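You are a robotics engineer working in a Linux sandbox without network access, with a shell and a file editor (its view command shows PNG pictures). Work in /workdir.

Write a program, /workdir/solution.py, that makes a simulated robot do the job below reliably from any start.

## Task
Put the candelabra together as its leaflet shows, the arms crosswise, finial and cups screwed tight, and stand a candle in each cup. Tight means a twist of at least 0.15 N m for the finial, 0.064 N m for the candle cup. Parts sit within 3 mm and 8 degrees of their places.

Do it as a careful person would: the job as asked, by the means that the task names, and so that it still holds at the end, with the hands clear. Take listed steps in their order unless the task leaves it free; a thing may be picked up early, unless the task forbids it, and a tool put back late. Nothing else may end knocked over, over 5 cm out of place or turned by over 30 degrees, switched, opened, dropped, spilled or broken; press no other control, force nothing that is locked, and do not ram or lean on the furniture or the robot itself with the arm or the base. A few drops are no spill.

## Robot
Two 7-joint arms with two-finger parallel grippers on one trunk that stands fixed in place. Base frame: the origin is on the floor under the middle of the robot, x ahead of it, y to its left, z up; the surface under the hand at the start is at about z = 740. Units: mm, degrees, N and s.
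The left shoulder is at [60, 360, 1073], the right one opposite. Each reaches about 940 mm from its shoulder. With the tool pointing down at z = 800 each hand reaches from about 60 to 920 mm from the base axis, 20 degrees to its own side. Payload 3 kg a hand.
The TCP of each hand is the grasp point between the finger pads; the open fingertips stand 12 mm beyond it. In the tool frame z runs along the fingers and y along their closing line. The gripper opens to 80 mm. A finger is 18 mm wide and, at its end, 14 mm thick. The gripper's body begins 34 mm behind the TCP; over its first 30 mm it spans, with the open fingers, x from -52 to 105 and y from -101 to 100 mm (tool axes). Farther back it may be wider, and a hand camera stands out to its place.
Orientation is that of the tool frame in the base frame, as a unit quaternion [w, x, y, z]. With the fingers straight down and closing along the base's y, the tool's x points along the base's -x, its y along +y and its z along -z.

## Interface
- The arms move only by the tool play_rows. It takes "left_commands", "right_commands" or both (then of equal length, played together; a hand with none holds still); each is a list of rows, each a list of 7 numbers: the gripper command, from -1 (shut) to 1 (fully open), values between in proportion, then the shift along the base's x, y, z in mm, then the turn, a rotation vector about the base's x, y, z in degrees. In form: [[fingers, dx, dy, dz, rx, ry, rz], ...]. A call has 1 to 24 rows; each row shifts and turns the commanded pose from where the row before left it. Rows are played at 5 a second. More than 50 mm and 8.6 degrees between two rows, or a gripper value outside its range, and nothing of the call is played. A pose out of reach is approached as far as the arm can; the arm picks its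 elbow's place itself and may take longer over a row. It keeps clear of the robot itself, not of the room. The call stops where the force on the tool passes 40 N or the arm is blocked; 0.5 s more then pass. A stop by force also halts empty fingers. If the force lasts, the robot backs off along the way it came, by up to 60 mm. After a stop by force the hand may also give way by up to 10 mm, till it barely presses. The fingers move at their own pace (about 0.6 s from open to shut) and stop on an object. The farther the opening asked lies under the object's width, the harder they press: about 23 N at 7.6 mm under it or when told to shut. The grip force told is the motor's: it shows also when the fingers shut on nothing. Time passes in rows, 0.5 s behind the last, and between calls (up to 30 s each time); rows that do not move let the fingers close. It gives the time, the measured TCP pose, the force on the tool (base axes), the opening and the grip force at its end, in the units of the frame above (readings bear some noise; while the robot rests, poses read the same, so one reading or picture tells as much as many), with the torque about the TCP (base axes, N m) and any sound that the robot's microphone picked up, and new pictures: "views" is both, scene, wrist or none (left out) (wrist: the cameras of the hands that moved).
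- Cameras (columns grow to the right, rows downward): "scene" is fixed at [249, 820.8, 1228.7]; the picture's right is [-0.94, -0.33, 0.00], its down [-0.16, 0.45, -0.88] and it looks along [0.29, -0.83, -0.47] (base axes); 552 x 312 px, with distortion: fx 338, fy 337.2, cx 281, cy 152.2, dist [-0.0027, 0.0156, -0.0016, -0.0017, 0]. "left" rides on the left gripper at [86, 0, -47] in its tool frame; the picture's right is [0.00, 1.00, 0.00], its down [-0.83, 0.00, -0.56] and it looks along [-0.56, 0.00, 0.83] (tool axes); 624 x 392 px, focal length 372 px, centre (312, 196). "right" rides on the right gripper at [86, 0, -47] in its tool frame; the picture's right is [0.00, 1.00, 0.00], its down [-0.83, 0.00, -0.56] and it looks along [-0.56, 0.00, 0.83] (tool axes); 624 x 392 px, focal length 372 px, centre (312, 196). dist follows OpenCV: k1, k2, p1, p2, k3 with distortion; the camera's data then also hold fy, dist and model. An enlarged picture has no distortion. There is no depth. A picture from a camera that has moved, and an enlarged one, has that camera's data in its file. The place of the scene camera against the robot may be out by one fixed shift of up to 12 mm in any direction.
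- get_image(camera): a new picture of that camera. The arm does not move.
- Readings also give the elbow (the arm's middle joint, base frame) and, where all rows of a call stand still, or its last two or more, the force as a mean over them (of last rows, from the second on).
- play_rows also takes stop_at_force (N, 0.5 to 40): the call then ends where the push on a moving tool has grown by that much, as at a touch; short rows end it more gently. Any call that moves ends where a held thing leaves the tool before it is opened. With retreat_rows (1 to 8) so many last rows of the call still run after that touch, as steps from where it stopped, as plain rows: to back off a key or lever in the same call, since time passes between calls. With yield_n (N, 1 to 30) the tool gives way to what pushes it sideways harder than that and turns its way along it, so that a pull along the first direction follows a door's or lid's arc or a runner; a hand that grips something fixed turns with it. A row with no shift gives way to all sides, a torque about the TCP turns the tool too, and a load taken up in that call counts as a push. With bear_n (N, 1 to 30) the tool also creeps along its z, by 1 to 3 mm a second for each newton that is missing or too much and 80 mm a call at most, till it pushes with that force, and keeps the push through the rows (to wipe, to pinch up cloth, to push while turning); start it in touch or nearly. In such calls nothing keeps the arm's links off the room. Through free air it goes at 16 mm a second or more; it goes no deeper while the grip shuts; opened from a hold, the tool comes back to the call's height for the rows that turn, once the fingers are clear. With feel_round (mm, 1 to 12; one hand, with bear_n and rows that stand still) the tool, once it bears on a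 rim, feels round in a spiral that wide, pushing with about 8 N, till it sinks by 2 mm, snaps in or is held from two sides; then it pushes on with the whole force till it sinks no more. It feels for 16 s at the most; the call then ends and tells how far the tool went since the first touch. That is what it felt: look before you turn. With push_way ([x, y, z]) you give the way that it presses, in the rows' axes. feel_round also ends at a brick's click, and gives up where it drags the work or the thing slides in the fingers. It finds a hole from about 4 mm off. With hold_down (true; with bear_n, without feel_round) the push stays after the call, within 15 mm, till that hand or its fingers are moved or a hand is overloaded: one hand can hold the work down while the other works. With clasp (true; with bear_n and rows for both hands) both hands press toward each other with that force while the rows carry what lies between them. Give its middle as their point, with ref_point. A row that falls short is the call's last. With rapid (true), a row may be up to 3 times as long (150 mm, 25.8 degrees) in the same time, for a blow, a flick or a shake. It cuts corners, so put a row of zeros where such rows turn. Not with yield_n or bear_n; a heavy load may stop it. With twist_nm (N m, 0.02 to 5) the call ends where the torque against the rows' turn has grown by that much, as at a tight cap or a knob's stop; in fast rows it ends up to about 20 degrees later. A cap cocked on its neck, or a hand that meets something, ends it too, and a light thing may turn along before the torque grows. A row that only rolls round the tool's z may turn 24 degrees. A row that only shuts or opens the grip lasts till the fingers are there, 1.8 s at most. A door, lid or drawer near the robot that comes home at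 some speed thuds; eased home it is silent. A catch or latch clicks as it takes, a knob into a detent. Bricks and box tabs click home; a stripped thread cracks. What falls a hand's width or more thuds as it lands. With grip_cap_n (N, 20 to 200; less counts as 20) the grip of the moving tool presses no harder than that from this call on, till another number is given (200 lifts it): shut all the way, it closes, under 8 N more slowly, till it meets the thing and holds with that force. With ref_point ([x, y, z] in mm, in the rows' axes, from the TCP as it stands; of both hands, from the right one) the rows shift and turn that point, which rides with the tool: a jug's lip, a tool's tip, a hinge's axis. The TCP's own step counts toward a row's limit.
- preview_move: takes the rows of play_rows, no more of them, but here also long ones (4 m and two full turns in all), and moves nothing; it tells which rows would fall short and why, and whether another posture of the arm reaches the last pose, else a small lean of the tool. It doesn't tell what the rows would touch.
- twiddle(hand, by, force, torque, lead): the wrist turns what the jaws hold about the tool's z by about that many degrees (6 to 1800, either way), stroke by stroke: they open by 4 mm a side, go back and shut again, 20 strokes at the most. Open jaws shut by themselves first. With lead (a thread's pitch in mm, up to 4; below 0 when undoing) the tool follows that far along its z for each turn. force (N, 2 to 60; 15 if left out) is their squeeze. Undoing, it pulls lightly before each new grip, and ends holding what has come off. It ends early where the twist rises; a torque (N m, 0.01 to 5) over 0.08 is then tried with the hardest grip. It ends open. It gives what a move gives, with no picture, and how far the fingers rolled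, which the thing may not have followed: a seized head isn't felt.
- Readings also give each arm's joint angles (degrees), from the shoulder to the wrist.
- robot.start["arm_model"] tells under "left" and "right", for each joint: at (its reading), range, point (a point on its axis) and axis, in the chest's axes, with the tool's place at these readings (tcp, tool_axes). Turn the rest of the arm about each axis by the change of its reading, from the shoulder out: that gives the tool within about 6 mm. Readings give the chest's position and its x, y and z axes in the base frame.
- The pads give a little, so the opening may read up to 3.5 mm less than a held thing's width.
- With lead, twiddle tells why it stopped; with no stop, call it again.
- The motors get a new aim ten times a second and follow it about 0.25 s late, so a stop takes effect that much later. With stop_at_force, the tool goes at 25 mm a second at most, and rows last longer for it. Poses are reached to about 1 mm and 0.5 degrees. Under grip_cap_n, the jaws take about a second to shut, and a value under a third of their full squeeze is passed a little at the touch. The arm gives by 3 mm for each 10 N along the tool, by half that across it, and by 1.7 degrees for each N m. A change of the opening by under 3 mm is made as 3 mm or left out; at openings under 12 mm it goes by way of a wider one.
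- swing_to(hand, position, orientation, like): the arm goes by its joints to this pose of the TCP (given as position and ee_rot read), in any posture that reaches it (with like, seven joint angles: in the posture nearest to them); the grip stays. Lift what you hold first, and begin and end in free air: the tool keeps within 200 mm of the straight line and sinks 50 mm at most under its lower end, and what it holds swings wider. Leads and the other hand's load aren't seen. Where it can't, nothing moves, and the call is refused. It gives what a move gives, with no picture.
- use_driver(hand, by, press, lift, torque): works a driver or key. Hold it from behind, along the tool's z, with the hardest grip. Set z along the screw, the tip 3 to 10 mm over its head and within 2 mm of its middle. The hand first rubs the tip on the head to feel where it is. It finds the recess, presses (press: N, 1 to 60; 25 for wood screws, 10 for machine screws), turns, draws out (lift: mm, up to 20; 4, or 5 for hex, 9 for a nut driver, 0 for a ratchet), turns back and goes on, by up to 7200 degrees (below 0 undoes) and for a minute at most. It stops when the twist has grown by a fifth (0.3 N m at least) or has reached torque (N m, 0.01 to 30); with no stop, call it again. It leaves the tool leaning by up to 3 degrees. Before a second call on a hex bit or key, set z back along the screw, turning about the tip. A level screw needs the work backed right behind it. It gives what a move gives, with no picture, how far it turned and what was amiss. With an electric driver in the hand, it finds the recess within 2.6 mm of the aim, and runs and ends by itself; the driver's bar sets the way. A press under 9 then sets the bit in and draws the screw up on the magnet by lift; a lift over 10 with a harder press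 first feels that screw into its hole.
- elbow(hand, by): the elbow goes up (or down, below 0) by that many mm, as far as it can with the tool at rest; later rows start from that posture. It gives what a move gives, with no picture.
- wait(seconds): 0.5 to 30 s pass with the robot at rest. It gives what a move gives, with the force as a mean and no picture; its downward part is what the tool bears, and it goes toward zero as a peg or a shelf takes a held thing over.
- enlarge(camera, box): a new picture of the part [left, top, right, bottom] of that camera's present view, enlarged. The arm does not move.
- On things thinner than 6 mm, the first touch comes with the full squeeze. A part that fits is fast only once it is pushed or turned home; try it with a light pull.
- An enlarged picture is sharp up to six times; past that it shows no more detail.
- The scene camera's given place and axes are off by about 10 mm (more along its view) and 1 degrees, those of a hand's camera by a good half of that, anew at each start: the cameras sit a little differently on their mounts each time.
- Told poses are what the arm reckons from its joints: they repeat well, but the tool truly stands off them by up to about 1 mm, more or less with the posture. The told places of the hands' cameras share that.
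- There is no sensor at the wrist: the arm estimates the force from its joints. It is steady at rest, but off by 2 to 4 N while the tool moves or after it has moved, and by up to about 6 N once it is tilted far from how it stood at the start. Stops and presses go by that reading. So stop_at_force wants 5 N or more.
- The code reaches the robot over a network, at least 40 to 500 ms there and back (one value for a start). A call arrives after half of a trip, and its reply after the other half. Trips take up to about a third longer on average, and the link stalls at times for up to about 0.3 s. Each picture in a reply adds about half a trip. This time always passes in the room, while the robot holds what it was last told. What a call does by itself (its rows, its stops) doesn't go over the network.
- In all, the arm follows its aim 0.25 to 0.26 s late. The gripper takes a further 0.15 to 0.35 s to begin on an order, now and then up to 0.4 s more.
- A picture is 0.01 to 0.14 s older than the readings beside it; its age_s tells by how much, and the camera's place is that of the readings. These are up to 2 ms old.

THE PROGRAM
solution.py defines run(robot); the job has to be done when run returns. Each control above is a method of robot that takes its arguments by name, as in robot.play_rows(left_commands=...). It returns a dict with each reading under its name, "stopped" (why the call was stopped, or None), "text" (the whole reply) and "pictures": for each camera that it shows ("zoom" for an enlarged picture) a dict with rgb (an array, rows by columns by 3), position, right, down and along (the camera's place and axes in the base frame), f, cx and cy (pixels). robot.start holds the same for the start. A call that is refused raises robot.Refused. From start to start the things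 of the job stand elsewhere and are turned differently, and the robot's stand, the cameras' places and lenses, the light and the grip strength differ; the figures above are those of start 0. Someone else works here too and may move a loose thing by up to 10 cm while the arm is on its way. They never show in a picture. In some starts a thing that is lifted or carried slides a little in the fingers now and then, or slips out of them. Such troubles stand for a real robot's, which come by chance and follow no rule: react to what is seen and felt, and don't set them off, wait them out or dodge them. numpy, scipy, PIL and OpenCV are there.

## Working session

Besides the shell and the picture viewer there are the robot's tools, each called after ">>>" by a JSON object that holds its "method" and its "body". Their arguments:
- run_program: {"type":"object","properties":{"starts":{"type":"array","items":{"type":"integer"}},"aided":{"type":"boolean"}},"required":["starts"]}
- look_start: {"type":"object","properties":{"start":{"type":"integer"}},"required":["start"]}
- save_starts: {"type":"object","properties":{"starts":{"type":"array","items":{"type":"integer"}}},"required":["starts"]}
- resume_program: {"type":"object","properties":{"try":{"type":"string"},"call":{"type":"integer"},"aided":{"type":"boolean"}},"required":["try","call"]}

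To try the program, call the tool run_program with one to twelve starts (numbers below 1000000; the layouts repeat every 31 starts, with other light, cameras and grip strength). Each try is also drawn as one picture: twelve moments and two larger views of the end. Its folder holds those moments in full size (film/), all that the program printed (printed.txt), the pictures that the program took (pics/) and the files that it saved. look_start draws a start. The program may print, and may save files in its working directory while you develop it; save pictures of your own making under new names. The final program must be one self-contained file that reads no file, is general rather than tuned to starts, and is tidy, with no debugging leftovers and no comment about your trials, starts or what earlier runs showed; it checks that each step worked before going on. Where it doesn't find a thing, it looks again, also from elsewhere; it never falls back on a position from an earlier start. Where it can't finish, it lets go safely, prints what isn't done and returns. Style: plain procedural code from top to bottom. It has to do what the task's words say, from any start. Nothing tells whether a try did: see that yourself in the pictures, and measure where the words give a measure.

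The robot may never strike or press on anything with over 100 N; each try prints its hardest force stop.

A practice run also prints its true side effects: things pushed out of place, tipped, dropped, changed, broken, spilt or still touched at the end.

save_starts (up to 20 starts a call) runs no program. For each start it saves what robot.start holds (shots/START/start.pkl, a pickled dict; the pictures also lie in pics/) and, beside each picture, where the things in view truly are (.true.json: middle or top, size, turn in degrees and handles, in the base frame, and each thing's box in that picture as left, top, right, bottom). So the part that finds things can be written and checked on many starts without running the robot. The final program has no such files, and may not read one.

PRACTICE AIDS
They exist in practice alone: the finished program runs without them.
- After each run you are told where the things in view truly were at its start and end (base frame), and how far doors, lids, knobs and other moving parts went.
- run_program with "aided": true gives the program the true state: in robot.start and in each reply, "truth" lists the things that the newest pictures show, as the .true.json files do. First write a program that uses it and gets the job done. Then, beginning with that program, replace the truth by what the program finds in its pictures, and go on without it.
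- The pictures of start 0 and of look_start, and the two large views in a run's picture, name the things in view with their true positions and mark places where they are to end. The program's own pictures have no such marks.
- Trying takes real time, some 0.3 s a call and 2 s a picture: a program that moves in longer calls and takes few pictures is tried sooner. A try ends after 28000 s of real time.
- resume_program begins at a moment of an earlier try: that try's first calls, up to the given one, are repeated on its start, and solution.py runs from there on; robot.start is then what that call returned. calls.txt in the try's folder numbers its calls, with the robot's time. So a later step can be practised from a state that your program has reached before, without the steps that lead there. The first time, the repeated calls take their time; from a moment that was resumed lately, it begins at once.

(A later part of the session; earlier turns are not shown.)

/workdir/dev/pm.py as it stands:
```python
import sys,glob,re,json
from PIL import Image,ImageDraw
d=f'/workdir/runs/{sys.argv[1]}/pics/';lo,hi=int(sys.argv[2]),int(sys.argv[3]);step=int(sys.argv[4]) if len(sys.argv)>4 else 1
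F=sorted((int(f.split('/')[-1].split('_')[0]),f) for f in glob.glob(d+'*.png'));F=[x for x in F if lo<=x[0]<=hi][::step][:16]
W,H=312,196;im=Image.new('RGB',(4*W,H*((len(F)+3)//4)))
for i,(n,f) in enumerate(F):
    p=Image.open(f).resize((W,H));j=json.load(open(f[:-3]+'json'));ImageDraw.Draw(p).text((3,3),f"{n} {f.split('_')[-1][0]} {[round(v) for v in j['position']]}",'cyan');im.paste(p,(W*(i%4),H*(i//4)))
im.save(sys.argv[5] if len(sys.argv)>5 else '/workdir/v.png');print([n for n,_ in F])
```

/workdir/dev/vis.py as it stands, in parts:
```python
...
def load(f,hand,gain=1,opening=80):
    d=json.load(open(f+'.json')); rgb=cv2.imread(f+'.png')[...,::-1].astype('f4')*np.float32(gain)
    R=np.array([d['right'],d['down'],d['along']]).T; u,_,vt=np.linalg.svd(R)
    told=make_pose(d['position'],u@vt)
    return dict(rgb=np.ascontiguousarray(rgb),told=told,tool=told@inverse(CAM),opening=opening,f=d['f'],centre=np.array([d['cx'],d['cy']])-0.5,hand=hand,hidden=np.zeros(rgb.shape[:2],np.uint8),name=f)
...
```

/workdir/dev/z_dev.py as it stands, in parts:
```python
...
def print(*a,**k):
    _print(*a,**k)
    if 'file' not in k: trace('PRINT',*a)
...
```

View /workdir/v162.png

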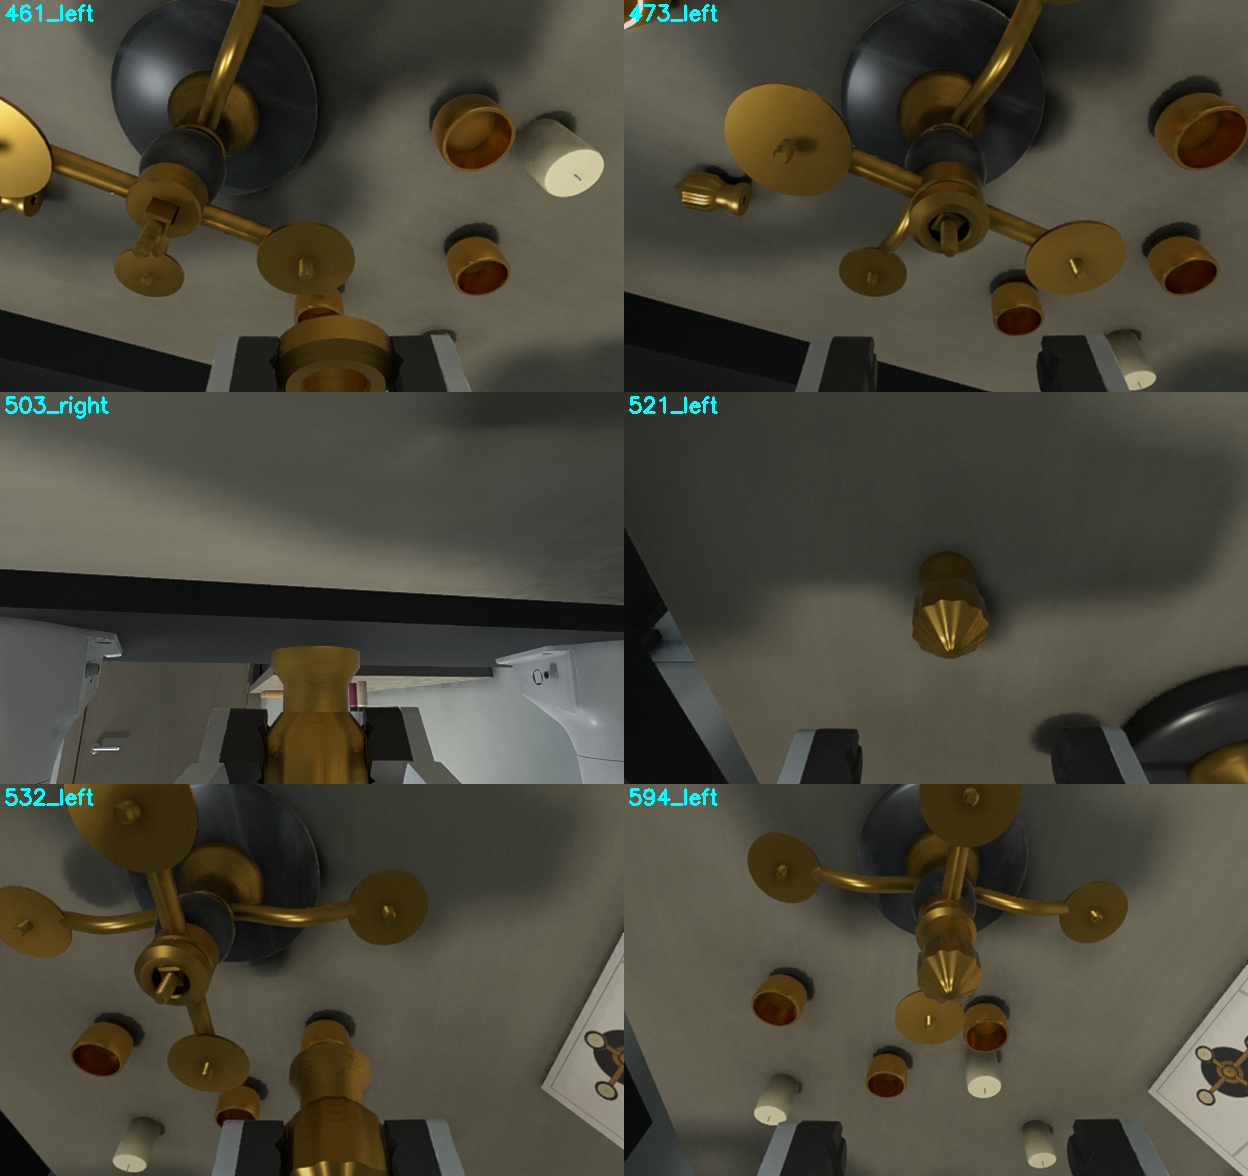

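```bash
cd /workdir && cat src/h_act.py src/i_job.py
```

```text
# ---------------------------------------------------------------- taking and setting down

def approach(hand, grasp, opening):
    """Takes the open hand to the start of a grasp. Returns the views of the thing on the way.

    The camera of a hand that slants forward looks too flatly to tell depth, so it first looks from higher up.
    """
    yaw, pitch, _ = tool_angles(hand, grasp)
    lookout = lifted_clear(hand, make_pose(backed(grasp, 130)[:3, 3], tool_axes(yaw, pitch / 3)), opening)
    lookouts = [lookout] if pitch > 20 and strain(hand, lookout[None])[0] < 1 else []
    views = []
    for pose in lookouts + [backed(grasp, HOVER)]:
        travel(hand, pose, opening)
        views.append(look(hand))
    return views


def take(hand, thing, grasp, opening, least, most):
    """Shuts the fingers on a thing on the table, after a close look at it. Returns the tool's pose.

    The fingers are to stop between least and most. A grasp that fails by itself isn't tried again.
    """
    kind, before, planned = thing["kind"], thing["pose"], grasp
    state["failed"].append(planned)
    views = approach(hand, grasp, opening)
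    state["failed"].pop()
    slack = table_slack(kind, before)
    if not (confirm(views, thing, [1, 1] + slack[2:], 0.7) or confirm(views, thing, slack)):
        distrust(thing, 10, 25)
        find_missing(views, 0.2)
        raise Setback(f"the {kind} is not where it was seen")
    if kind == "candle" and thing.get("toppled") and not confirm_wick(views[0], thing):
        raise Setback("the candle's wick is at its other end")
    grasp = thing["pose"] @ inverse(before) @ grasp
    if not alike(grasp, planned, 6):
        raise Setback(f"the {kind} has moved")
    state["failed"].append(planned)
    settle(hand, backed(grasp, HOVER - 10))
    if feel(hand, (HOVER - 10) * grasp[:3, 2], 4) > 2.5:
        raise Setback(f"the hand met something on its way to the {kind}")
    tool = measured(hand)
    felt = set_fingers(hand, 0)
    trace("width", kind, hand, felt, reading(hand, "gripper_force"), tool_angles(hand, tool))
    if not least < felt < most:
        raise Setback(f"the fingers missed the {kind}")
    state["failed"].pop()
    return tool


def pick(hand, thing, grasp, opening):
    """Takes a thing from the table and lifts it a little. The fingers centre it, and square up an arm."""
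    width = GRASP[thing["kind"]][0]
    tool = take(hand, thing, grasp, opening, width - 5.5, width + 2.5)
    if thing["kind"] in SPAN:
        skew = wrap(tool_yaw(tool) - heading(thing["pose"][:3, 0]), 180)
        update(thing, thing["pose"] @ make_pose(0, turn(UP * skew)))
    grip = inverse(tool) @ thing["pose"]
    along = grip[:3, 2] @ -grip[:3, 3]
    thing["grip"] = shifted(grip, [0, -(grip[1, 3] + along * grip[1, 2]), 0])
    state["held"][hand] = thing
    glide(hand, shifted(state["aim"][hand], UP * 30), 10)


def let_go(hand, opening):
    """Opens the fingers and draws the hand back along them."""
    state["held"].pop(hand, None)
    set_fingers(hand, opening)
    glide(hand, backed(state["aim"][hand], HOVER), 15)


def set_down(hand, thing, pose, opening):
    """Lowers the held thing till it touches the table at that pose, and lets go."""
    travel(hand, shifted(pose @ inverse(thing["grip"]), UP * 62))
    confirm_grip(look(hand), thing)
    glide(hand, shifted(pose @ inverse(thing["grip"]), UP * 60))
    left = feel(hand, -UP * 48, 5)
    left = left + 12 if left > 2.5 else feel(hand, -UP * 15, 1.5, 6) - 3
    trace("set down", thing["kind"], left)
    if left > 16:
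        raise Setback(f"something is in the way of the {thing['kind']}")
    update(thing, settled(thing["kind"], shifted(pose, (measured(hand) @ thing["grip"] - pose)[:3, 3])))
    thing["laid"] = thing["pose"]
    let_go(hand, opening)
    if angle_between(pose[:3, 2], thing["pose"][:3, 2]) > 10:
        find_again(hand, thing)


def make_room(thing, site):
    """Slides a thing that the hand can't get at into the open, or else takes a neighbour away."""
    plan = plan_drag(thing)
    if plan is not None:
        hand, grasp, width, step = plan
        trace("drag", thing["kind"], hand, grasp, step)
        take(hand, thing, grasp, width + 12, width / 4 - 1, width + 6)
        update(thing, shifted(thing["pose"], step * (1 - feel(hand, step, 4, 10) / np.linalg.norm(step))))
        let_go(hand, width + 12)
        find_again(hand, thing)
        return
    if shift(thing, site, True):
        return
    distances = [(np.linalg.norm(other["pose"][:2, 3] - thing["pose"][:2, 3]), other) for other in loose_things()]
    for distance, other in sorted(distances, key=lambda entry: entry[0]):
        if other is not thing and distance < 220 and shift(other, site):
            return
    distrust(thing, 30, 180)
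    raise Setback(f"there is no way to take the {thing['kind']}")


def shift(thing, site, thorough=False):
    """Brings a thing to a better place on the table. Tells whether the hand could get at it."""
    state["awkward"].append((thing["kind"], thing["pose"]))
    plan = plan_shift(thing, site, thorough)
    if plan is not None:
        hand, grasp, opening, pose = plan
        trace("shift", thing["kind"], hand, thing["pose"], pose)
        pick(hand, thing, grasp, opening)
        set_down(hand, thing, pose, opening)
    return plan is not None


def fetch(kind, hands):
    """Takes a part of that kind from above, after bringing it in or standing it up if need be."""
    site = things_of("post")[0]["pose"]
    for _ in range(8):
        parts = [thing for thing in things_of(kind) if not thing["fixed"]]
        if not parts:
            raise Setback(f"the {kind} is not found")
        parts.sort(key=lambda thing: np.linalg.norm(thing["pose"][:2, 3] - site[:2, 3]))
        for thing in parts:
            for hand, grasp, opening in good_grasps(thing, (0,), hands) if tilt(thing["pose"]) < 20 else ():
                pick(hand, thing, grasp, opening)
                return hand, thing
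        if not any(shift(thing, site) for thing in parts):
            make_room(parts[0], site)
    raise Setback(f"the {kind} can't be taken from above")


# ---------------------------------------------------------------- putting parts on

# For each threaded part: how high it rests on its stud before it is turned, the twist (N m) that
# ends the turning, the twist that is then felt with shut fingers, and the push down meanwhile.
THREAD = {"finial": (6.0, 0.2, 0.27, 2.5), "cup": (3.0, 0.14, 0.2, 0.0)}
PITCH = 1.0


def probes(kind):
    """Where to feel for the way in, as (x, y, turn) from the aim, the likeliest first. An arm's hole is square."""
    spots = [(1.3 * (i + j / 2), 1.126 * j) for i in range(-2, 3) for j in range(-2, 3) if abs(i + j) < 3]
    turned = [(x, y, spin) for x, y in spots for spin in (-3, 3, -6, 6) if kind in SPAN and np.hypot(x, y) < 2]
    return sorted([(x, y, 0) for x, y in spots] + turned,
                  key=lambda probe: np.linalg.norm(np.multiply(probe, [1, 1.2, 0.4])))


def turning_room(hand, kind, target, without):
    """The widest range of yaws, as (highest, lowest), through which the open hand can turn over a part."""
    point = apply(target, UP * GRASP[kind][1])
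    about = heading(point - SHOULDER[hand]) + WRIST_MIDDLE[hand]
    yaws = about + np.arange(-155.0, 156.0, 5)
    poses = np.array([make_pose(point, tool_axes(yaw)) for yaw in yaws])
    free = strain(hand, poses) < 0.9
    if kind != "finial":
        free &= clearance(hand, poses, GRASP[kind][0] + 21, obstacles(without)) > 5
    labels, count = ndimage.label(free)
    if not count:
        return 0.0, 0.0
    widest = yaws[labels == np.argmax(np.bincount(labels)[1:]) + 1]
    return widest[-1], widest[0]


def placing_poses(hand, kind, grip, target):
    """The tool poses in reach that hold a part at the target, the handiest first."""
    yaws = (0, 180) if kind in SPAN else range(0, 360, 10)
    poses = np.array([target @ make_pose(0, turn(UP * yaw)) @ inverse(grip) for yaw in yaws])
    angles = np.array([tool_angles(hand, pose)[0] for pose in poses])
    effort = np.maximum(strain(hand, poses), strain(hand, np.array([shifted(pose, UP * 100) for pose in poses])))
    cost = 8 * effort + np.abs(angles - tool_angles(hand, state["aim"][hand])[0]) / 90
    if kind in ("cup", "candle"):
        inward = heading(things_of("post")[0]["pose"][:3, 3] - target[:3, 3])
        cost += np.abs(wrap(angles - inward)) / 20 - clearance(hand, poses, GRASP[kind][0] + 14, obstacles())
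    return [poses[i] for i in np.argsort(cost) if effort[i] < 1.1]


def able_hands(kind, target):
    """The hands that can put a part on at the target, and turn it there if it has a thread."""
    grip = inverse(make_pose(UP * GRASP[kind][1], tool_axes(0)))
    hands = [hand for hand in HANDS if placing_poses(hand, kind, grip, target)
             and (kind not in THREAD or np.subtract(*turning_room(hand, kind, target, ())) >= 35)]
    if not hands:
        raise Setback(f"the place of the {kind} is out of reach")
    return hands


def aim_at(hand, thing, base, offset, entry):
    """Looks at the base and the held thing from two sides. Returns the tool pose that seats the thing."""
    poses = placing_poses(hand, thing["kind"], thing["grip"], base["pose"] @ offset)
    if not poses:
        raise Setback(f"the place of the {thing['kind']} is out of reach")
    tool, views = poses[0], []
    spin = heading((inverse(base["pose"] @ offset) @ tool @ thing["grip"])[:3, 0])
    sides = [lifted_clear(hand, shifted(tool, UP * (entry + 35) + 65 * side * tool[:3, 1]), reading(hand, "grip_width"))
             for side in (1, -1)]
    for pose in sorted(sides, key=lambda pose: np.linalg.norm(pose[:3, 3] - state["aim"][hand][:3, 3])):
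        travel(hand, pose if strain(hand, pose[None])[0] < 1.1 else shifted(tool, UP * (entry + 70)))
        views.append(look(hand))
    slid = confirm_grip(views[1], thing)
    slid = confirm_grip(views[0], thing) if slid is None else slid
    keep("aim", views)
    if (slid is None or slid > 8) and thing.get("regrips", 0) < 2:
        thing["regrips"] = thing.get("regrips", 0) + 1
        raise Setback(f"the {thing['kind']} has slid in the fingers")
    confirm_stack(views)
    if base["kind"] != "post":
        confirm(views, base, [0.5, 0.5, 0, 0, 0, 1.0 * (base["kind"] in SPAN)])
    return base["pose"] @ offset @ make_pose(0, turn(UP * spin)) @ inverse(thing["grip"])


def attach(thing, base, offset):
    thing.update(pose=base["pose"] @ offset, on=base, place=offset, fixed=True)


def put_on(hand, thing, base, offset):
    """Lowers the held thing over its post or stud, or into its cup, feeling for the way in.

    A thing that slips out right above its place may fall into it, so it is looked for there first.
    """
    kind = thing["kind"]
    entry = HEIGHT[base["kind"]] - offset[2, 3]
    try:
        seated = aim_at(hand, thing, base, offset, entry)
        travel(hand, shifted(seated, UP * (entry + 22)))
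    except Slip:
        if np.linalg.norm((measured(hand) - base["pose"] @ offset)[:2, 3]) < 40:
            attach(thing, base, offset)
        raise
    attach(thing, base, offset)
    lowest, enough = (THREAD[kind][0] - 1 if kind in THREAD else -1.0), 3.0
    if base["kind"] == "post":
        lowest = max(lowest, base["pose"][2, 3] + HEIGHT["post"] - 31 - seated[2, 3])
    if kind == "candle":
        enough = entry - 6
    above = entry + 16
    glide(hand, shifted(seated, UP * above))
    for count, (x, y, spin) in enumerate(probes(kind)):
        settle(hand, make_pose(apply(seated, [x, y, 0]) + UP * above, turn(UP * spin) @ seated[:3, :3]))
        left = feel(hand, UP * (lowest - above), 1.2 if kind in ("cup", "candle") else 2.0, 6)
        if left > enough and count % 6 == 0:
            depth = thing["grip"][2, 3]
            confirm_grip(look(hand), thing)
            left -= thing["grip"][2, 3] - depth
            lowest += thing["grip"][2, 3] - depth
        trace("put on", kind, np.array([x, y, spin]), "left", left, "above seat", lowest + left, reading(hand, "ft_force"))
        if left <= enough:
            if kind == "long arm":
                update(base, base["pose"] @ make_pose(0, turn(UP * spin)))
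            return
        above = measured(hand)[2, 3] - seated[2, 3] + 4
        glide(hand, shifted(state["aim"][hand], UP * 4), 5)
    feel(hand, UP * (entry + 22 - above), 5)
    thing.update(on=None, fixed=False)
    raise Setback(f"the {kind} does not go on")


def feel_tight(hand, kind, yaw):
    """Grips a part hard and turns it on by small steps. Tells whether it has resisted with enough twist."""
    _, _, twist, push = THREAD[kind]
    point = state["aim"][hand][:3, 3]
    glide(hand, make_pose(point, tool_axes(yaw + 4)))
    glide(hand, make_pose(point, tool_axes(yaw)))
    set_fingers(hand, 0)
    point = point - UP * push
    play(hand, [make_pose(point, tool_axes(yaw))] * 2)
    idle = reading(hand, "ft_torque")[2]
    for angle in np.cumsum(np.linspace(1.0, 3.0, 18 if kind == "finial" else 8)):
        play(hand, [make_pose(point, tool_axes(yaw - angle))] * 2)
        trace("   snug", angle, reading(hand, "ft_torque")[2] - idle, reading(hand, "ft_force"), reading(hand, "grip_width"))
        if reading(hand, "ft_torque")[2] - idle > twist:
            return True
    set_fingers(hand, GRASP[kind][0] + 12)
    return False


def screw(hand, thing, axis):
    """Turns a part that sits on its stud till it is tight. axis is a point on the stud's axis."""
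    kind = thing["kind"]
    rest, twist = THREAD[kind][:2]
    highest, lowest = turning_room(hand, kind, thing["pose"], (thing,))
    height, turned, stops = thing["pose"][2, 3] + GRASP[kind][1] + rest, thing.get("turned", 0.0), 0
    needed = 360 * rest / PITCH
    trace("screw", kind, hand, highest, lowest)
    while not thing.get("tight"):
        if turned > 1.7 * needed or highest - lowest < 25:
            raise Setback(f"the {kind} does not get tight")
        state["opening"][hand] = GRASP[kind][0] + 12
        glide(hand, make_pose([*axis[:2], height - min(turned, needed) / 360 * PITCH], tool_axes(highest)))
        reply = note(state["robot"].twiddle(hand=hand, by=float(highest - lowest), lead=PITCH, torque=twist))
        state["aim"][hand] = measured(hand)
        thing["turned"] = turned = turned + reply["fingers rolled"]
        stops = stops + 1 if reply["stopped"] else 0
        if reply["stopped"]:
            trace("   twiddle", turned, reply["stopped"], tool_angles(hand, measured(hand)))
            if "twist" not in reply["stopped"] and "too hard" not in reply["stopped"]:
                raise Setback(f"turning the {kind}: {reply['stopped']}")
            state["opening"][hand] = GRASP[kind][0] + 12
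            thing["tight"] = feel_tight(hand, kind, min(highest - 5, (highest + lowest) / 2 + 10)) or stops == 3


def covered(view, thing):
    """Whether a thing that isn't brass hides the brass that it sits on."""
    points = apply(thing["pose"], ring(7.0, 5.0 if thing["kind"] == "bead" else 28.0))
    return np.mean(brassiness(sample(view["rgb"], project(view, camera_pose(view), points)[None])) > 0.2) < 0.3


def height_over_seat(view, thing):
    """How far above its seat a part sits, or None if the view doesn't show it there."""
    if thing["kind"] in MATERIAL:
        return 0.0 if covered(view, thing) else None
    seat = thing["on"]["pose"] @ thing["place"]
    guesses = [shifted(seat, UP * rise) for rise in range(0, 70 if thing["on"]["kind"] == "post" else 1, 8)]
    pose = best_fit([view], thing, guesses, [0.2, 0.2, 5, 0, 0, 4 * (thing["kind"] in SPAN)], (8,))
    return None if pose is None else pose[2, 3] - seat[2, 3]


def inspect(hand, thing):
    """Looks at a part that was put on, from a second side if need be. Returns its height over its seat."""
    views = []
    for attempt in range(3):
        if attempt or np.linalg.norm(state["aim"][hand][:2, 3] - thing["pose"][:2, 3]) > 10:
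            yaw = heading(thing["pose"][:3, 3] - SHOULDER[hand]) + WRIST_MIDDLE[hand] + 70 * (attempt - 1)
            travel(hand, lifted_clear(hand, make_pose(thing["pose"][:3, 3] + UP * 120, tool_axes(yaw)), 60), 60)
        views.append(look(hand))
        keep("seat", views)
        base, thing["on"] = thing["on"], None
        try:
            confirm_stack(views)
        finally:
            thing.update(on=base, pose=base["pose"] @ thing["place"])
        rise = height_over_seat(views[-1], thing)
        trace("seated", thing["kind"], rise)
        if rise is not None and rise < 2.5 + (thing["kind"] in THREAD and not thing.get("tight")) * 7:
            break
    thing["doubtful"] = rise is None
    if rise is None:
        raise Setback(f"the {thing['kind']} is not in its place")
    return rise


def mount(kind, base, offset):
    """Puts a part of that kind in its place on the base, and checks it. Returns the part."""
    target = base["pose"] @ offset
    thing = next((part for part in things_of(kind)
                  if part.get("on") is base and np.allclose(part["place"], offset)), None)
    if thing is not None and thing.get("done"):
        return thing
    hands = able_hands(kind, target) if thing is None else [min(HANDS, key=lambda hand: -SIDE[hand] * target[1, 3])]
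    if thing is None:
        hand, thing = fetch(kind, hands)
        put_on(hand, thing, base, offset)
        axis = (measured(hand) @ thing["grip"])[:3, 3]
        state["held"].pop(hand)
        set_fingers(hand, GRASP[kind][0] + 12)
    else:
        hand = hands[0]
        inspect(hand, thing)
        axis = thing["pose"][:3, 3]
        if kind in THREAD and not thing.get("tight"):
            rooms = {hand: turning_room(hand, kind, thing["pose"], (thing,)) for hand in HANDS}
            hand = max(HANDS, key=lambda hand: np.subtract(*rooms[hand]))
            grasp = make_pose(axis + UP * (GRASP[kind][1] + THREAD[kind][0]), tool_axes(np.mean(rooms[hand])))
            travel(hand, backed(grasp, HOVER), GRASP[kind][0] + 14)
            if feel(hand, -UP * HOVER, 4) > 2.5:
                raise Setback(f"the hand met something on its way to the {kind}")
    if kind in THREAD and not thing.get("tight"):
        checkpoint("screw")
        screw(hand, thing, axis)
    let_go(hand, GRASP[kind][0] + 12)
    if inspect(hand, thing) > 2.5:
        raise Setback(f"the {kind} sits too high")
    thing["done"] = True
    return thing


# ---------------------------------------------------------------- the job

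def free_hand(hand):
    """Gets a hand out of wherever it is: it keeps hold of a loose part and lets go of anything else."""
    thing = state["held"].get(hand)
    loose = thing is not None and (thing["kind"] == "post" or not thing["fixed"])
    if loose and abs(reading(hand, "grip_width") - GRASP[thing["kind"]][0]) < 7:
        feel(hand, UP * 30, 5, 15)
        return
    if thing is not None:
        state["held"].pop(hand)
        lose(thing)
    if state["opening"][hand] == 0:
        set_fingers(hand, min(reading(hand, "grip_width") + 14, 80))
    if state["aim"][hand][2, 3] < (1000 if state["aim"][hand][2, 2] < -0.99 else TABLE + 50):
        feel(hand, -HOVER * state["aim"][hand][:3, 2], 5, 15)


def put_aside(hand):
    """Sets what the hand holds down on a free spot."""
    thing = state["held"][hand]
    site = choose_site() if thing["kind"] == "post" else things_of("post")[0]["pose"]
    grasp, opening = state["aim"][hand], GRASP[thing["kind"]][0] + 20
    update(thing, grasp @ thing["grip"])
    if tilt(thing["pose"]) > 20 and thing["kind"] in TILTS and (righting(thing, grasp) @ grasp[:3, 2])[2] > -0.45:
        rotation = turn(unit(np.cross(thing["pose"][:3, 2], UP)) * (tilt(thing["pose"]) - 90))
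    else:
        rotation = righting(thing, grasp)
    pose = set_down_pose(hand, thing, grasp, opening, rotation, site)
    if pose is None:
        raise Setback(f"there is no free spot for the {thing['kind']}")
    set_down(hand, thing, pose, opening)


def recover():
    """After a setback: frees the hands, looks where things are now, and sets down what is held."""
    busy = [hand for hand in HANDS if not parked(hand)]
    for hand in busy:
        free_hand(hand)
    if things_of("post"):
        look_near(busy[0] if busy else HANDS[0])
        for hand in list(state["held"]):
            put_aside(hand)
        look_everywhere()


def persist(step, *arguments):
    """Does a step, looking again and trying anew after each setback."""
    for attempt in range(10):
        try:
            if attempt:
                recover()
            return step(*arguments)
        except (Setback, state["robot"].Refused) as setback:
            print(f"setback: {setback}")
            last = str(setback)
    raise Setback(last)


def begin():
    """Stands the foot where both hands can work on it, and puts the first part on."""
    post = things_of("post")[0]
    if len(riders(post)) == 1:
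        site = choose_site()
        trace("site", site)
        for _ in range(20):
            due = in_the_way(site) + [post] * int(np.linalg.norm(site[:2, 3] - post["pose"][:2, 3]) > 15)
            if not due:
                break
            if not shift(due[0], site):
                make_room(due[0], site)
        align_cameras()
        checkpoint("site")
    mount("bell cover", post, post_place("bell cover"))


def build():
    persist(begin)
    post = things_of("post")[0]
    for kind in SEAT:
        persist(mount, kind, post, post_place(kind))
        checkpoint(kind)
    cups = []
    for kind in SPAN:
        for end in (1, -1):
            cups.append(persist(mount, "cup", things_of(kind)[0], cup_place(kind, end)))
            checkpoint("cup")
    for cup in cups:
        persist(mount, "candle", cup, make_pose(UP * CUP_FLOOR))
    checkpoint("end")


def undone():
    """The parts that are not known to be in place."""
    counts = {kind: count - sum(thing.get("done", False) for thing in things_of(kind)) for kind, count in COUNT.items()}
    return ", ".join(f"{count} x {kind}" for kind, count in counts.items() if count and kind != "foot")


def retire(hand):
    """Sets down what the hand still holds, and takes it clear of the table."""
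    try:
        if not parked(hand):
            free_hand(hand)
        if hand in state["held"]:
            put_aside(hand)
        travel(hand, PARK[hand], 80)
    except (Setback, state["robot"].Refused) as setback:
        print(f"the {hand} hand has stopped: {setback}")


def run(robot):
    state.clear()
    state.update(robot=robot, reply=robot.start, model=robot.start["arm_model"], things=[], held={}, gain={}, doubt=9.0,
                 mount={}, failed=[], awkward=[], mirages=[], opening={hand: 80 for hand in HANDS})
    state["aim"] = {hand: measured(hand) for hand in HANDS}
    for hand in HANDS:
        make_view(hand, robot.start["pictures"][hand])
    try:
        persist(survey)
        build()
        print("the candelabra is complete")
    except Setback as setback:
        print(f"not finished, as {setback}; not in place: {undone()}")
    for hand in HANDS if things_of("post") else ():
        retire(hand)
```

```bash
cd /workdir && cat src/g_track.py && cat dev/z_dev.py dev/boot.py mk.sh mkfinal.sh dev/sub.py
```

```text
# ---------------------------------------------------------------- keeping track of things

def riders(thing):
    """All that sits on a thing, directly or not."""
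    return [rider for other in state["things"] if other.get("on") is thing for rider in (other, *riders(other))]


def update(thing, pose):
    """Notes a thing's new pose; what sits on it goes along."""
    change = pose @ inverse(thing["pose"])
    for other in (thing, *riders(thing)):
        moved = change @ other["pose"]
        other["pose"] = make_pose(moved[:3, 3], Rotation.from_matrix(moved[:3, :3]).as_matrix())


def forget(thing):
    state["things"] = [other for other in state["things"] if not among(other, (thing, *riders(thing)))]


def lose(thing):
    """Notes that a thing has to be looked for."""
    if thing["kind"] == "post":
        thing["lost"] = True
    elif not thing["fixed"]:
        forget(thing)


def distrust(thing, mm, degrees):
    """Notes that a thing isn't as the pictures seemed to show, so that it isn't believed near that pose again."""
    state["mirages"].append((thing["kind"], thing["pose"], mm, degrees))
    lose(thing)


def best_fit(views, thing, guesses, slack, reaches=(6, 20), least=None):
    """The best fit of a thing with the brass on it, from the guesses; None if the pictures don't bear it out."""
    group = [thing] + [rider for rider in riders(thing) if rider["kind"] not in MATERIAL]
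    extra = [apply(inverse(thing["pose"]) @ rider["pose"], piece)
             for rider in group[1:] for piece in SHAPE[rider["kind"]]]
    views = [masked(view, *group) for view in views]
    least, best = least or least_support(thing["kind"]), (None, 0.0)
    for reach, guess in ((reach, guess) for reach in reaches for guess in guesses):
        pose, support, _ = fit(views, thing["kind"], guess, slack, reach, extra)
        state["top"] = support
        if support > max(least, best[1] + 0.03):
            best = pose, support
    trace("   fit", thing["kind"], best[1] or state["top"], "none" if best[0] is None else best[0][:3, 3] - thing["pose"][:3, 3], best[0])
    return best[0]


def confirm(views, thing, slack, least=None):
    """Fits a thing anew where it should be. Tells whether it is there."""
    pose = best_fit(views, thing, [thing["pose"]], slack, least=least)
    if pose is not None:
        update(thing, pose)
    return pose is not None


def confirm_stack(views):
    """Fits the post with all that is on it, and each arm within its play. A single view tells little of depth."""
    post = things_of("post")[0]
    arms = [rider for rider in riders(post) if rider["kind"] in SPAN]
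    for arm in arms if len(views) > 1 else ():
        confirm(views, arm, [0, 0, 0, 0, 0, 3], 0.7)
    for slack, least in ((0.15, 0.6), (5.0, 0.35))[len(views) > 1:]:
        if confirm(views, post, [slack, slack, None, 0, 0, 8 * (len(arms) == 2)], least):
            break
    else:
        lose(post)
        raise Setback("the foot is not where it was")
    for arm in arms:
        confirm(views, arm, [0, 0, 0, 0, 0, 3], 0.45)
    if arms:
        confirm(views, post, [slack, slack, None, 0, 0, 0], 0.35)


def confirm_grip(view, thing):
    """Fits how the held thing lies between the fingers. Returns how far it has slid, or None if the view doesn't tell.

    A candle's faint edges are trusted only to tell how far it has slid down.
    """
    seen = things_of("foot")[0] if thing["kind"] == "post" else thing
    tool = make_pose(0, turn(-UP * tool_yaw(view["tool"])) @ view["tool"][:3, :3])
    views, start = [dict(masked(view, seen), tool=tool)], tool @ thing["grip"]
    along, spin = (2, 3) if thing["kind"] in SPAN else (0.15, 0)
    slid = [fit(views, seen["kind"], shifted(start, -UP * drop), [along, 0.15, 5, 0, 0, spin], 6)[:2]
            for drop in range(0, 21, 5)]
    pose, support = max(slid, key=lambda result: result[1] - 0.01 * abs(result[0][2, 3] - start[2, 3]))
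    turned, better, _ = fit(views, seen["kind"], pose, [5, 5, 5, 6, 6, spin], 20)
    trace("   grip", thing["kind"], [round(s[1], 2) for s in slid], pose[:3, 3] - start[:3, 3], "free", better, turned[:3, 3] - start[:3, 3], tilt(turned))
    if better > support + 0.2 and thing["kind"] != "candle":
        pose, support = turned, better
    if support < 0.4:
        return None
    thing["grip"] = inverse(tool) @ pose
    return np.linalg.norm(pose[:3, 3] - start[:3, 3])


def confirm_wick(view, thing):
    """Tells whether a candle's end that faces the camera has a wick if it should, and else turns its pose round."""
    camera = inverse(thing["pose"]) @ camera_pose(view)
    top = camera[2, 3] > HEIGHT["candle"] / 2
    across = np.linspace(-3.5, 3.5, 29)[:, None, None] * unit(np.cross(UP, camera[:3, 3]))
    along = UP * (np.linspace(2.5, 6.5, 12)[:, None] * (1 if top else -1) + HEIGHT["candle"] * top)
    profile = np.log(sample(view["rgb"], project(view, camera, across + along)).mean(1) + 10)
    ridge = np.abs(profile[4:-4] - (profile[:-8] + profile[8:]) / 2).max()
    trace("   wick", top, ridge)
    if (ridge > 0.04) != top:
        thing["pose"] = thing["pose"] @ make_pose(UP * HEIGHT["candle"], turn([180, 0, 0]))
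    return (ridge > 0.04) == top


def missing():
    counts = {kind: COUNT[kind] - sum(not thing.get("doubtful") for thing in things_of(kind)) for kind in COUNT}
    return {kind: count for kind, count in counts.items() if count > 0}


def find_post(views):
    """Finds the foot, and from there the post with whatever is on it, however it is turned."""
    if not things_of("post"):
        post = {"kind": "post", "pose": things_of("foot")[0]["pose"], "fixed": True}
        things_of("foot")[0].update(on=post, fixed=True)
        state["things"].append(post)
    post = things_of("post")[0]
    known, spots = state["things"], [post["pose"][:3, 3]]
    if post.get("lost"):
        state["things"] = [thing for thing in known if not among(thing, (post, *riders(post)))]
        bare = [masked(view) for view in views]
        state["things"] = known
        fits = [fit(bare, kind, pose, table_slack(kind, pose), 14)
                for view in bare for kind, pose in plain_guesses(view, "foot", False)]
        spots += [pose[:3, 3] for pose, _, _ in sorted(fits, key=lambda result: -result[1] * result[2])[:3]]
    guesses = [make_pose(spot, turn(UP * yaw) @ post["pose"][:3, :3]) for spot in spots
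               for yaw in sorted(range(-90, 90, 15) if len(riders(post)) > 2 else range(-45, 45, 15), key=abs)]
    views = [view for view in views if any(in_sight(view, "post", make_pose(spot)) for spot in spots)]
    pose = best_fit(views, post, guesses, [3, 3, None, 0, 0, 15], (6, 16)) if views else None
    if pose is not None:
        update(post, pose)
    post["lost"] = pose is None and post.get("lost", False)


# Where the left hand looks over the table from, as (x, y, yaw, pitch); the right hand mirrors it.
SURVEY = [(440, 420, 0, -15), (620, 340, 0, 0), (640, 90, 0, 0), (620, 220, -90, 0), (440, 90, 0, -12),
          (450, 300, -90, 0)]
SECOND_SURVEY = [(560, 330, 25, 0), (680, 400, -35, 0), (560, 120, 45, 0), (450, 200, 50, 0), (470, 20, -130, 0)]


def survey_views(stations):
    views = []
    for hand in HANDS:
        for x, y, yaw, pitch in stations:
            goal = make_pose([x, y * SIDE[hand], 1080], tool_axes(yaw * SIDE[hand], pitch))
            if "table" in state:
                travel(hand, goal)
            else:
                sweep(hand, goal)
            views.append(look(hand))
        sweep(hand, PARK[hand])
    return views


def survey():
    """Finds the table, the leaflet and the parts, and with their help how the cameras sit."""
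    for hand in HANDS:
        sweep(hand, shifted(state["aim"][hand], UP * (1080 - state["aim"][hand][2, 3])))
        sweep(hand, make_pose(PARK[hand][:3, 3], tool_axes(0)))
    views = survey_views(SURVEY)
    for reach in (14, 4):
        state["things"] = []
        find_room(views)
        state["things"] += search(views, COUNT, False)
        if loose_things():
            calibrate(views, loose_things(), reach)
            state["doubt"] = 1.5
    if missing():
        views += survey_views(SECOND_SURVEY)
        state["things"] += search(views, missing(), True)
    if not things_of("foot"):
        raise Setback("the foot is not found")
    find_post(views)
    trace("surveyed", missing())


def find_missing(views, least):
    """Looks for the parts that are not accounted for, however they lie."""
    if things_of("post")[0].get("lost"):
        find_post(views)
    found = search(views, missing(), True, least) if missing() else []
    trace("   found", *[item for thing in found for item in (thing["kind"], thing["pose"])], missing())
    state["things"] += [dict(thing, toppled=tilt(thing["pose"]) > 20) for thing in found]
    for thing in state["things"]:
        if thing.get("doubtful") and len(things_of(thing["kind"])) > COUNT[thing["kind"]]:
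            forget(thing)


def review(views, least):
    """Checks the things that the views show, and looks for those that are not where they were."""
    for thing in loose_things():
        seen = [masked(view, thing) for view in views if in_sight(view, thing["kind"], thing["pose"])]
        held = among(thing, state["held"].values())
        if seen and not held and agreement(seen, thing["kind"], thing["pose"], 4)[0] < -0.1:
            trace("   gone", thing["kind"], thing["pose"])
            forget(thing)
    find_missing(views, least)


def look_near(hand):
    """Looks over the table round the hand."""
    centre = np.clip(state["aim"][hand][:3, 3], [460, -420, 1020], [640, 420, 1020])
    views = []
    for back, yaw in ((50, 0), (0, -70 * SIDE[hand])):
        goal = make_pose(centre - back * way(0), tool_axes(yaw))
        if strain(hand, goal[None])[0] < 1:
            travel(hand, goal)
            views.append(look(hand))
    review(views, 0.2)


def look_everywhere():
    """Looks over the whole table till every part is accounted for."""
    views = []
    for stations in (SURVEY, SECOND_SURVEY):
        if missing() or things_of("post")[0].get("lost"):
            views += survey_views(stations)
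            review(views, 0.2)
    if missing():
        state["mirages"].clear()
        find_missing(views, 0.08)


def find_again(hand, thing):
    """Looks for a thing that may have tipped or rolled when it was let go."""
    lose(thing)
    look_near(hand)
    look_everywhere()


def align_cameras():
    """Turns each hand on the spot above the post, which shows just where its axis runs in its camera.

    The fingers square up a post that they carry, and so tell its turn better than the pictures do.
    """
    post = things_of("post")[0]
    views = []
    for hand in HANDS:
        for yaw in (50, -10, -70, -130):
            travel(hand, make_pose(post["pose"][:3, 3] + UP * 200, tool_axes(yaw * SIDE[hand])), 80)
            views.append(look(hand))
        if not confirm(views[-4:], post, [5, 5, None, 0, 0, 15], 0.35):
            lose(post)
            raise Setback("the foot is not where it was")
        calibrate(views[-4:], [post], 4, 0.3, 0.001)
    seen, laid = post["pose"], post.get("laid", post["pose"])
    change = inverse(laid) @ seen
    unmoved = np.linalg.norm(change[:3, 3]) < 8 and abs(wrap(heading(change[:3, 0]), 90)) < 9
    post["pose"] = make_pose(seen[:3, 3], turn(UP * wrap(heading((laid if unmoved else seen)[:3, 0]), 90)))
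    things_of("foot")[0]["pose"] = post["pose"]


# ================================================================ development only
import pickle, traceback
DEV={'j':open('joints.txt','w'),'n':0,'log':open('log.txt','w'),'k':0}
def fmt(a):
    if isinstance(a,np.ndarray) and a.shape==(4,4):
        return '<%.1f,%.1f,%.1f y%.1f t%.1f>'%(*a[:3,3],heading(a[:3,0]) if tilt(a)<45 or tilt(a)>135 else heading(a[:3,2]),tilt(a))
    if isinstance(a,np.ndarray): return str(a.round(1).tolist())
    if isinstance(a,(float,np.floating)): return '%.2f'%a
    return str(a)
def trace(*a):
    print('#%d t%.0f'%(DEV['n'],state['reply']['time_s']),*map(fmt,a),file=DEV['log'],flush=True)
def slim(): return {k:v for k,v in state.items() if k not in('robot','reply')}
def checkpoint(name):
    pickle.dump(slim(),open('cp_%d.pkl'%DEV['n'],'wb'));trace('CHECKPOINT',name);truth_line()
def keep(name,views):
    if name=='aim':
        T=DEV.get('truth') or [];trace('   truth',*['%s%s y%d'%(t['name'][-6:],[int(v) for v in t['centre']],t['yaw']) for t in T if 'foot' in t['name'] or ('arm' in t['name'] and t['centre'][2]>790)])
    pickle.dump((slim(),[dict(v,rgb=v['rgb'].astype('f2')) for v in views]),open('%s_%d.pkl'%(name,DEV['n']),'wb'))
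def truth_line(r=60):
    T=DEV.get('truth')
    if T and things_of('post'):
        p=things_of('post')[0]['pose'][:2,3]
        trace('  truth',*['%s%s y%d t%d z%s'%(t['name'][-6:],[int(v) for v in t['centre'][:2]],t['yaw'],t['tilt'],t['foot_top_z'][0]) for t in T if np.hypot(*(t['centre'][:2]-p))<110 and (t['foot_top_z'][0]>745 or 'foot' in t['name'])])
class Spy:
    def __init__(s,r): s.r=r;s.start=r.start;s.Refused=r.Refused
    def __getattr__(s,name):
        def f(**k):
            if state['reply']['time_s']>DEV.get('cap',4500): raise RuntimeError('dev time cap')
            r=getattr(s.r,name)(**k);DEV['n']+=1
            if name not in('get_image','wait'):
                for h in HANDS:
                    if k.get('hand')==h or h+'_commands' in k:
                        w,x,y,z=r[h+'_ee_rot'];P=make_pose(r[h+'_position'],Rotation.from_quat([x,y,z,w]).as_matrix())
                        _print(DEV['n'],name[:5],h[0],'%.0f'%r['time_s'],fmt(P[:3,3]),fmt(tool_angles(h,P)),'e',np.round(r[h+'_elbow']).astype(int).tolist(),'j',np.round(r[h+'_joint angles']).astype(int).tolist(),'F',r[h+'_ft_force'],r[h+'_ft_torque'][2],'w',r[h+'_grip_width'],file=DEV['j'],flush=True)
            if r.get('truth'):
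                DEV['truth']=r['truth']
                if name=='get_image': DEV['seen']=(DEV.get('seen',[])+[r['truth']])[-3:]
            extra=[l for l in r['text'].split('\n') if l and not l.startswith(('left_','right_','chest','time_s','left joints','right joints','stops so'))]
            if extra and name in('play_rows','wait','swing_to') : trace('   reply',[l[:260] for l in extra])
            return r
        return f
_print=print
def print(*a,**k):
    _print(*a,**k)
    if 'file' not in k: trace('PRINT',*a)
_run=run
def resume(robot,path,n):
    state.update(awkward=[],mirages=[]);state.update(pickle.load(open(path,'rb')));state.update(robot=Spy(robot),reply=robot.start);DEV['n']=n
def run(robot):
    try: experiment(robot) if 'experiment' in globals() else _run(Spy(robot))
    except Exception: traceback.print_exc()
def boot(robot):
    state.clear()
    state.update(robot=Spy(robot), reply=robot.start, model=robot.start["arm_model"], things=[], held={}, gain={}, doubt=9.0,
                 mount={}, failed=[], awkward=[], mirages=[], opening={hand: 80 for hand in HANDS})
    state["aim"] = {hand: measured(hand) for hand in HANDS}
    for hand in HANDS: make_view(hand, robot.start["pictures"][hand])
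#!/bin/bash
# mk.sh [experiment file]: development build
cd /workdir; cat src/[a-y]_*.py dev/z_dev.py $1 > solution.py; python3 -m py_compile solution.py
#!/bin/bash
# final build: the sources without the development hooks
cd /workdir
cat src/[a-y]_*.py | grep -vE '^\s*(trace|keep|checkpoint)\(|^\s*state\["top"\] = ' > solution.py
python3 -m py_compile solution.py && grep -nE 'trace\(|keep\(|checkpoint|DEV|truth|open\(|pickle' solution.py
def sub(p,*pairs):
    s=open(p).read()
    for a,b in zip(pairs[::2],pairs[1::2]):
        assert a in s,(p,a)
        s=s.replace(a,b)
    open(p,'w').write(s)
def cut(p,a,b,new):
    s=open(p).read();i=s.index(a);j=s.index(b,i) if b else len(s)
    open(p,'w').write(s[:i]+new+s[j:])
```

```bash
cd /workdir && head -c 1500 runs/049_start163/calls.txt; echo; wc -l runs/049_start163/calls.txt; python3 - <<'E'
import glob,json
d='/workdir/runs/049_start163/pics/'
F=sorted((int(f.split('/')[-1].split('_')[0]),f) for f in glob.glob(d+'*.png'))
print(' '.join(f"{n}{f.split('_')[-1][0]}" for n,f in F))
print(json.load(open(F[50][1][:-3]+'json')))
E
```

```text
1 1.2 s play_rows
2 3.3 s play_rows
3 4.8 s play_rows
4 6.1 s swing_to
5 7.4 s play_rows
6 8.7 s play_rows
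7 10.0 s play_rows
8 11.2 s wait
9 11.4 s get_image
10 13.5 s play_rows
11 14.7 s wait
12 14.8 s get_image
13 17.4 s play_rows
14 18.8 s swing_to
15 19.9 s wait
16 20.1 s get_image
17 22.5 s play_rows
18 24.4 s play_rows
19 25.6 s wait
20 25.8 s get_image
21 27.8 s play_rows
22 29.7 s play_rows
23 30.8 s swing_to
24 32.5 s play_rows
25 33.7 s wait
26 33.9 s get_image
27 35.9 s play_rows
28 37.8 s play_rows
29 39.0 s swing_to
30 40.7 s play_rows
31 41.9 s swing_to
32 43.0 s wait
33 43.2 s get_image
34 45.0 s play_rows
35 46.2 s swing_to
36 47.5 s play_rows
37 48.7 s wait
38 48.9 s get_image
39 50.9 s play_rows
40 52.0 s wait
41 52.2 s get_image
42 54.6 s play_rows
43 55.9 s swing_to
44 57.0 s wait
45 57.2 s get_image
46 59.6 s play_rows
47 61.5 s play_rows
48 62.7 s wait
49 62.9 s get_image
50 64.9 s play_rows
51 66.8 s play_rows
52 67.9 s swing_to
53 69.6 s play_rows
54 70.8 s wait
55 71.0 s get_image
56 73.0 s play_rows
57 74.9 s play_rows
58 76.1 s swing_to
59 77.7 s play_rows
60 78.9 s swing_to
61 80.1 s wait
62 80.3 s get_image
63 82.1 s play_rows
64 83.3 s swing_to
65 103.1 s play_rows
66 104.4 s swing_to
67 106.9 s play_rows
68 108.0 s wait
69 108.2 s get_image
70 109.6 s play_rows
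71 110.7 s play_rows
72 111.8 s play_rows
73 115.3 s play_rows
74 117.1 s play_rows
75 118.7 s play_rows
76 121.2 s play_rows
77 122.3 s swing_to
78 123.5 s wait
79 123.7 s get_image
80 
1403 runs/049_start163/calls.txt
0l 0r 0s 11l 14l 19l 24l 32l 40l 46r 50r 55r 60r 67r 76r 84r 97r 108r 118r 128r 138r 158l 161l 165l 170l 183r 187r 191r 195r 203l 214l 217l 231l 236l 250l 254l 257l 271l 274l 287l 291l 301l 309l 319l 322l 335l 339l 351l 354l 367l 371l 384l 387l 391l 405l 408l 416l 419l 439l 450l 460l 468l 477l 486l 495l 504l 513l 521l 531l 539l 549l 557l 566l 577l 580l 583l 592l 600l 610l 618l 627l 636l 644l 653l 663l 671l 680l 688l 698l 706l 715l 725l 729l 732l 741l 749l 759l 768l 777l 787l 791l 796l 799l 803l 808l 815l 822l 829r 833r 838r 842r 850r 857r 865l 869l 875l 880l 885l 897r 901r 907r 912r 917r 927l 931l 936l 939l 943l 947l 955l 962l 969r 973r 978r 982r 989r 996r 1005l 1009l 1015l 1020l 1025l 1036r 1040r 1046r 1051r 1056r 1067l 1071l 1076l 1079l 1083l 1087l 1094l 1101l 1108r 1112r 1117r 1122r 1129r 1136r 1144l 1148l 1154l 1159l 1164l 1175r 1179r 1186r 1190r 1195r 1204l 1208l 1213l 1216l 1220l 1224l 1231l 1238l 1245r 1248r 1253r 1257r 1263r 1269r 1277l 1281l 1287l 1292l 1297l 1308r 1312r 1318r 1323r 1328r 1338l 1342l 1347l 1350l 1354l 1358l 1365l 1372l 1379r 1383r 1388r 1392r 1400r 1407r 1415l 1419l 1425l 1430l 1435l 1446r 1450r 1456r 1461r 1466r
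{'position': [456.5, 101.2, 860.6], 'right': [0.6429, 0.7659, -0.0011], 'down': [0.6342, -0.5315, 0.5615], 'along': [0.4295, -0.3617, -0.8275], 'f': 371.8, 'cx': 312.0, 'cy': 196.0, 'age_s': 0.102}
```

```bash
cd /workdir && python3 dev/pm.py 049_start163 380 520 1 va.png && python3 dev/pm.py 049_start163 521 655 1 vb.png && python3 dev/pm.py 049_start163 660 800 1 vc.png
```

```text
[384, 387, 391, 405, 408, 416, 419, 439, 450, 460, 468, 477, 486, 495, 504, 513]
[521, 531, 539, 549, 557, 566, 577, 580, 583, 592, 600, 610, 618, 627, 636, 644]
[663, 671, 680, 688, 698, 706, 715, 725, 729, 732, 741, 749, 759, 768, 777, 787]
```

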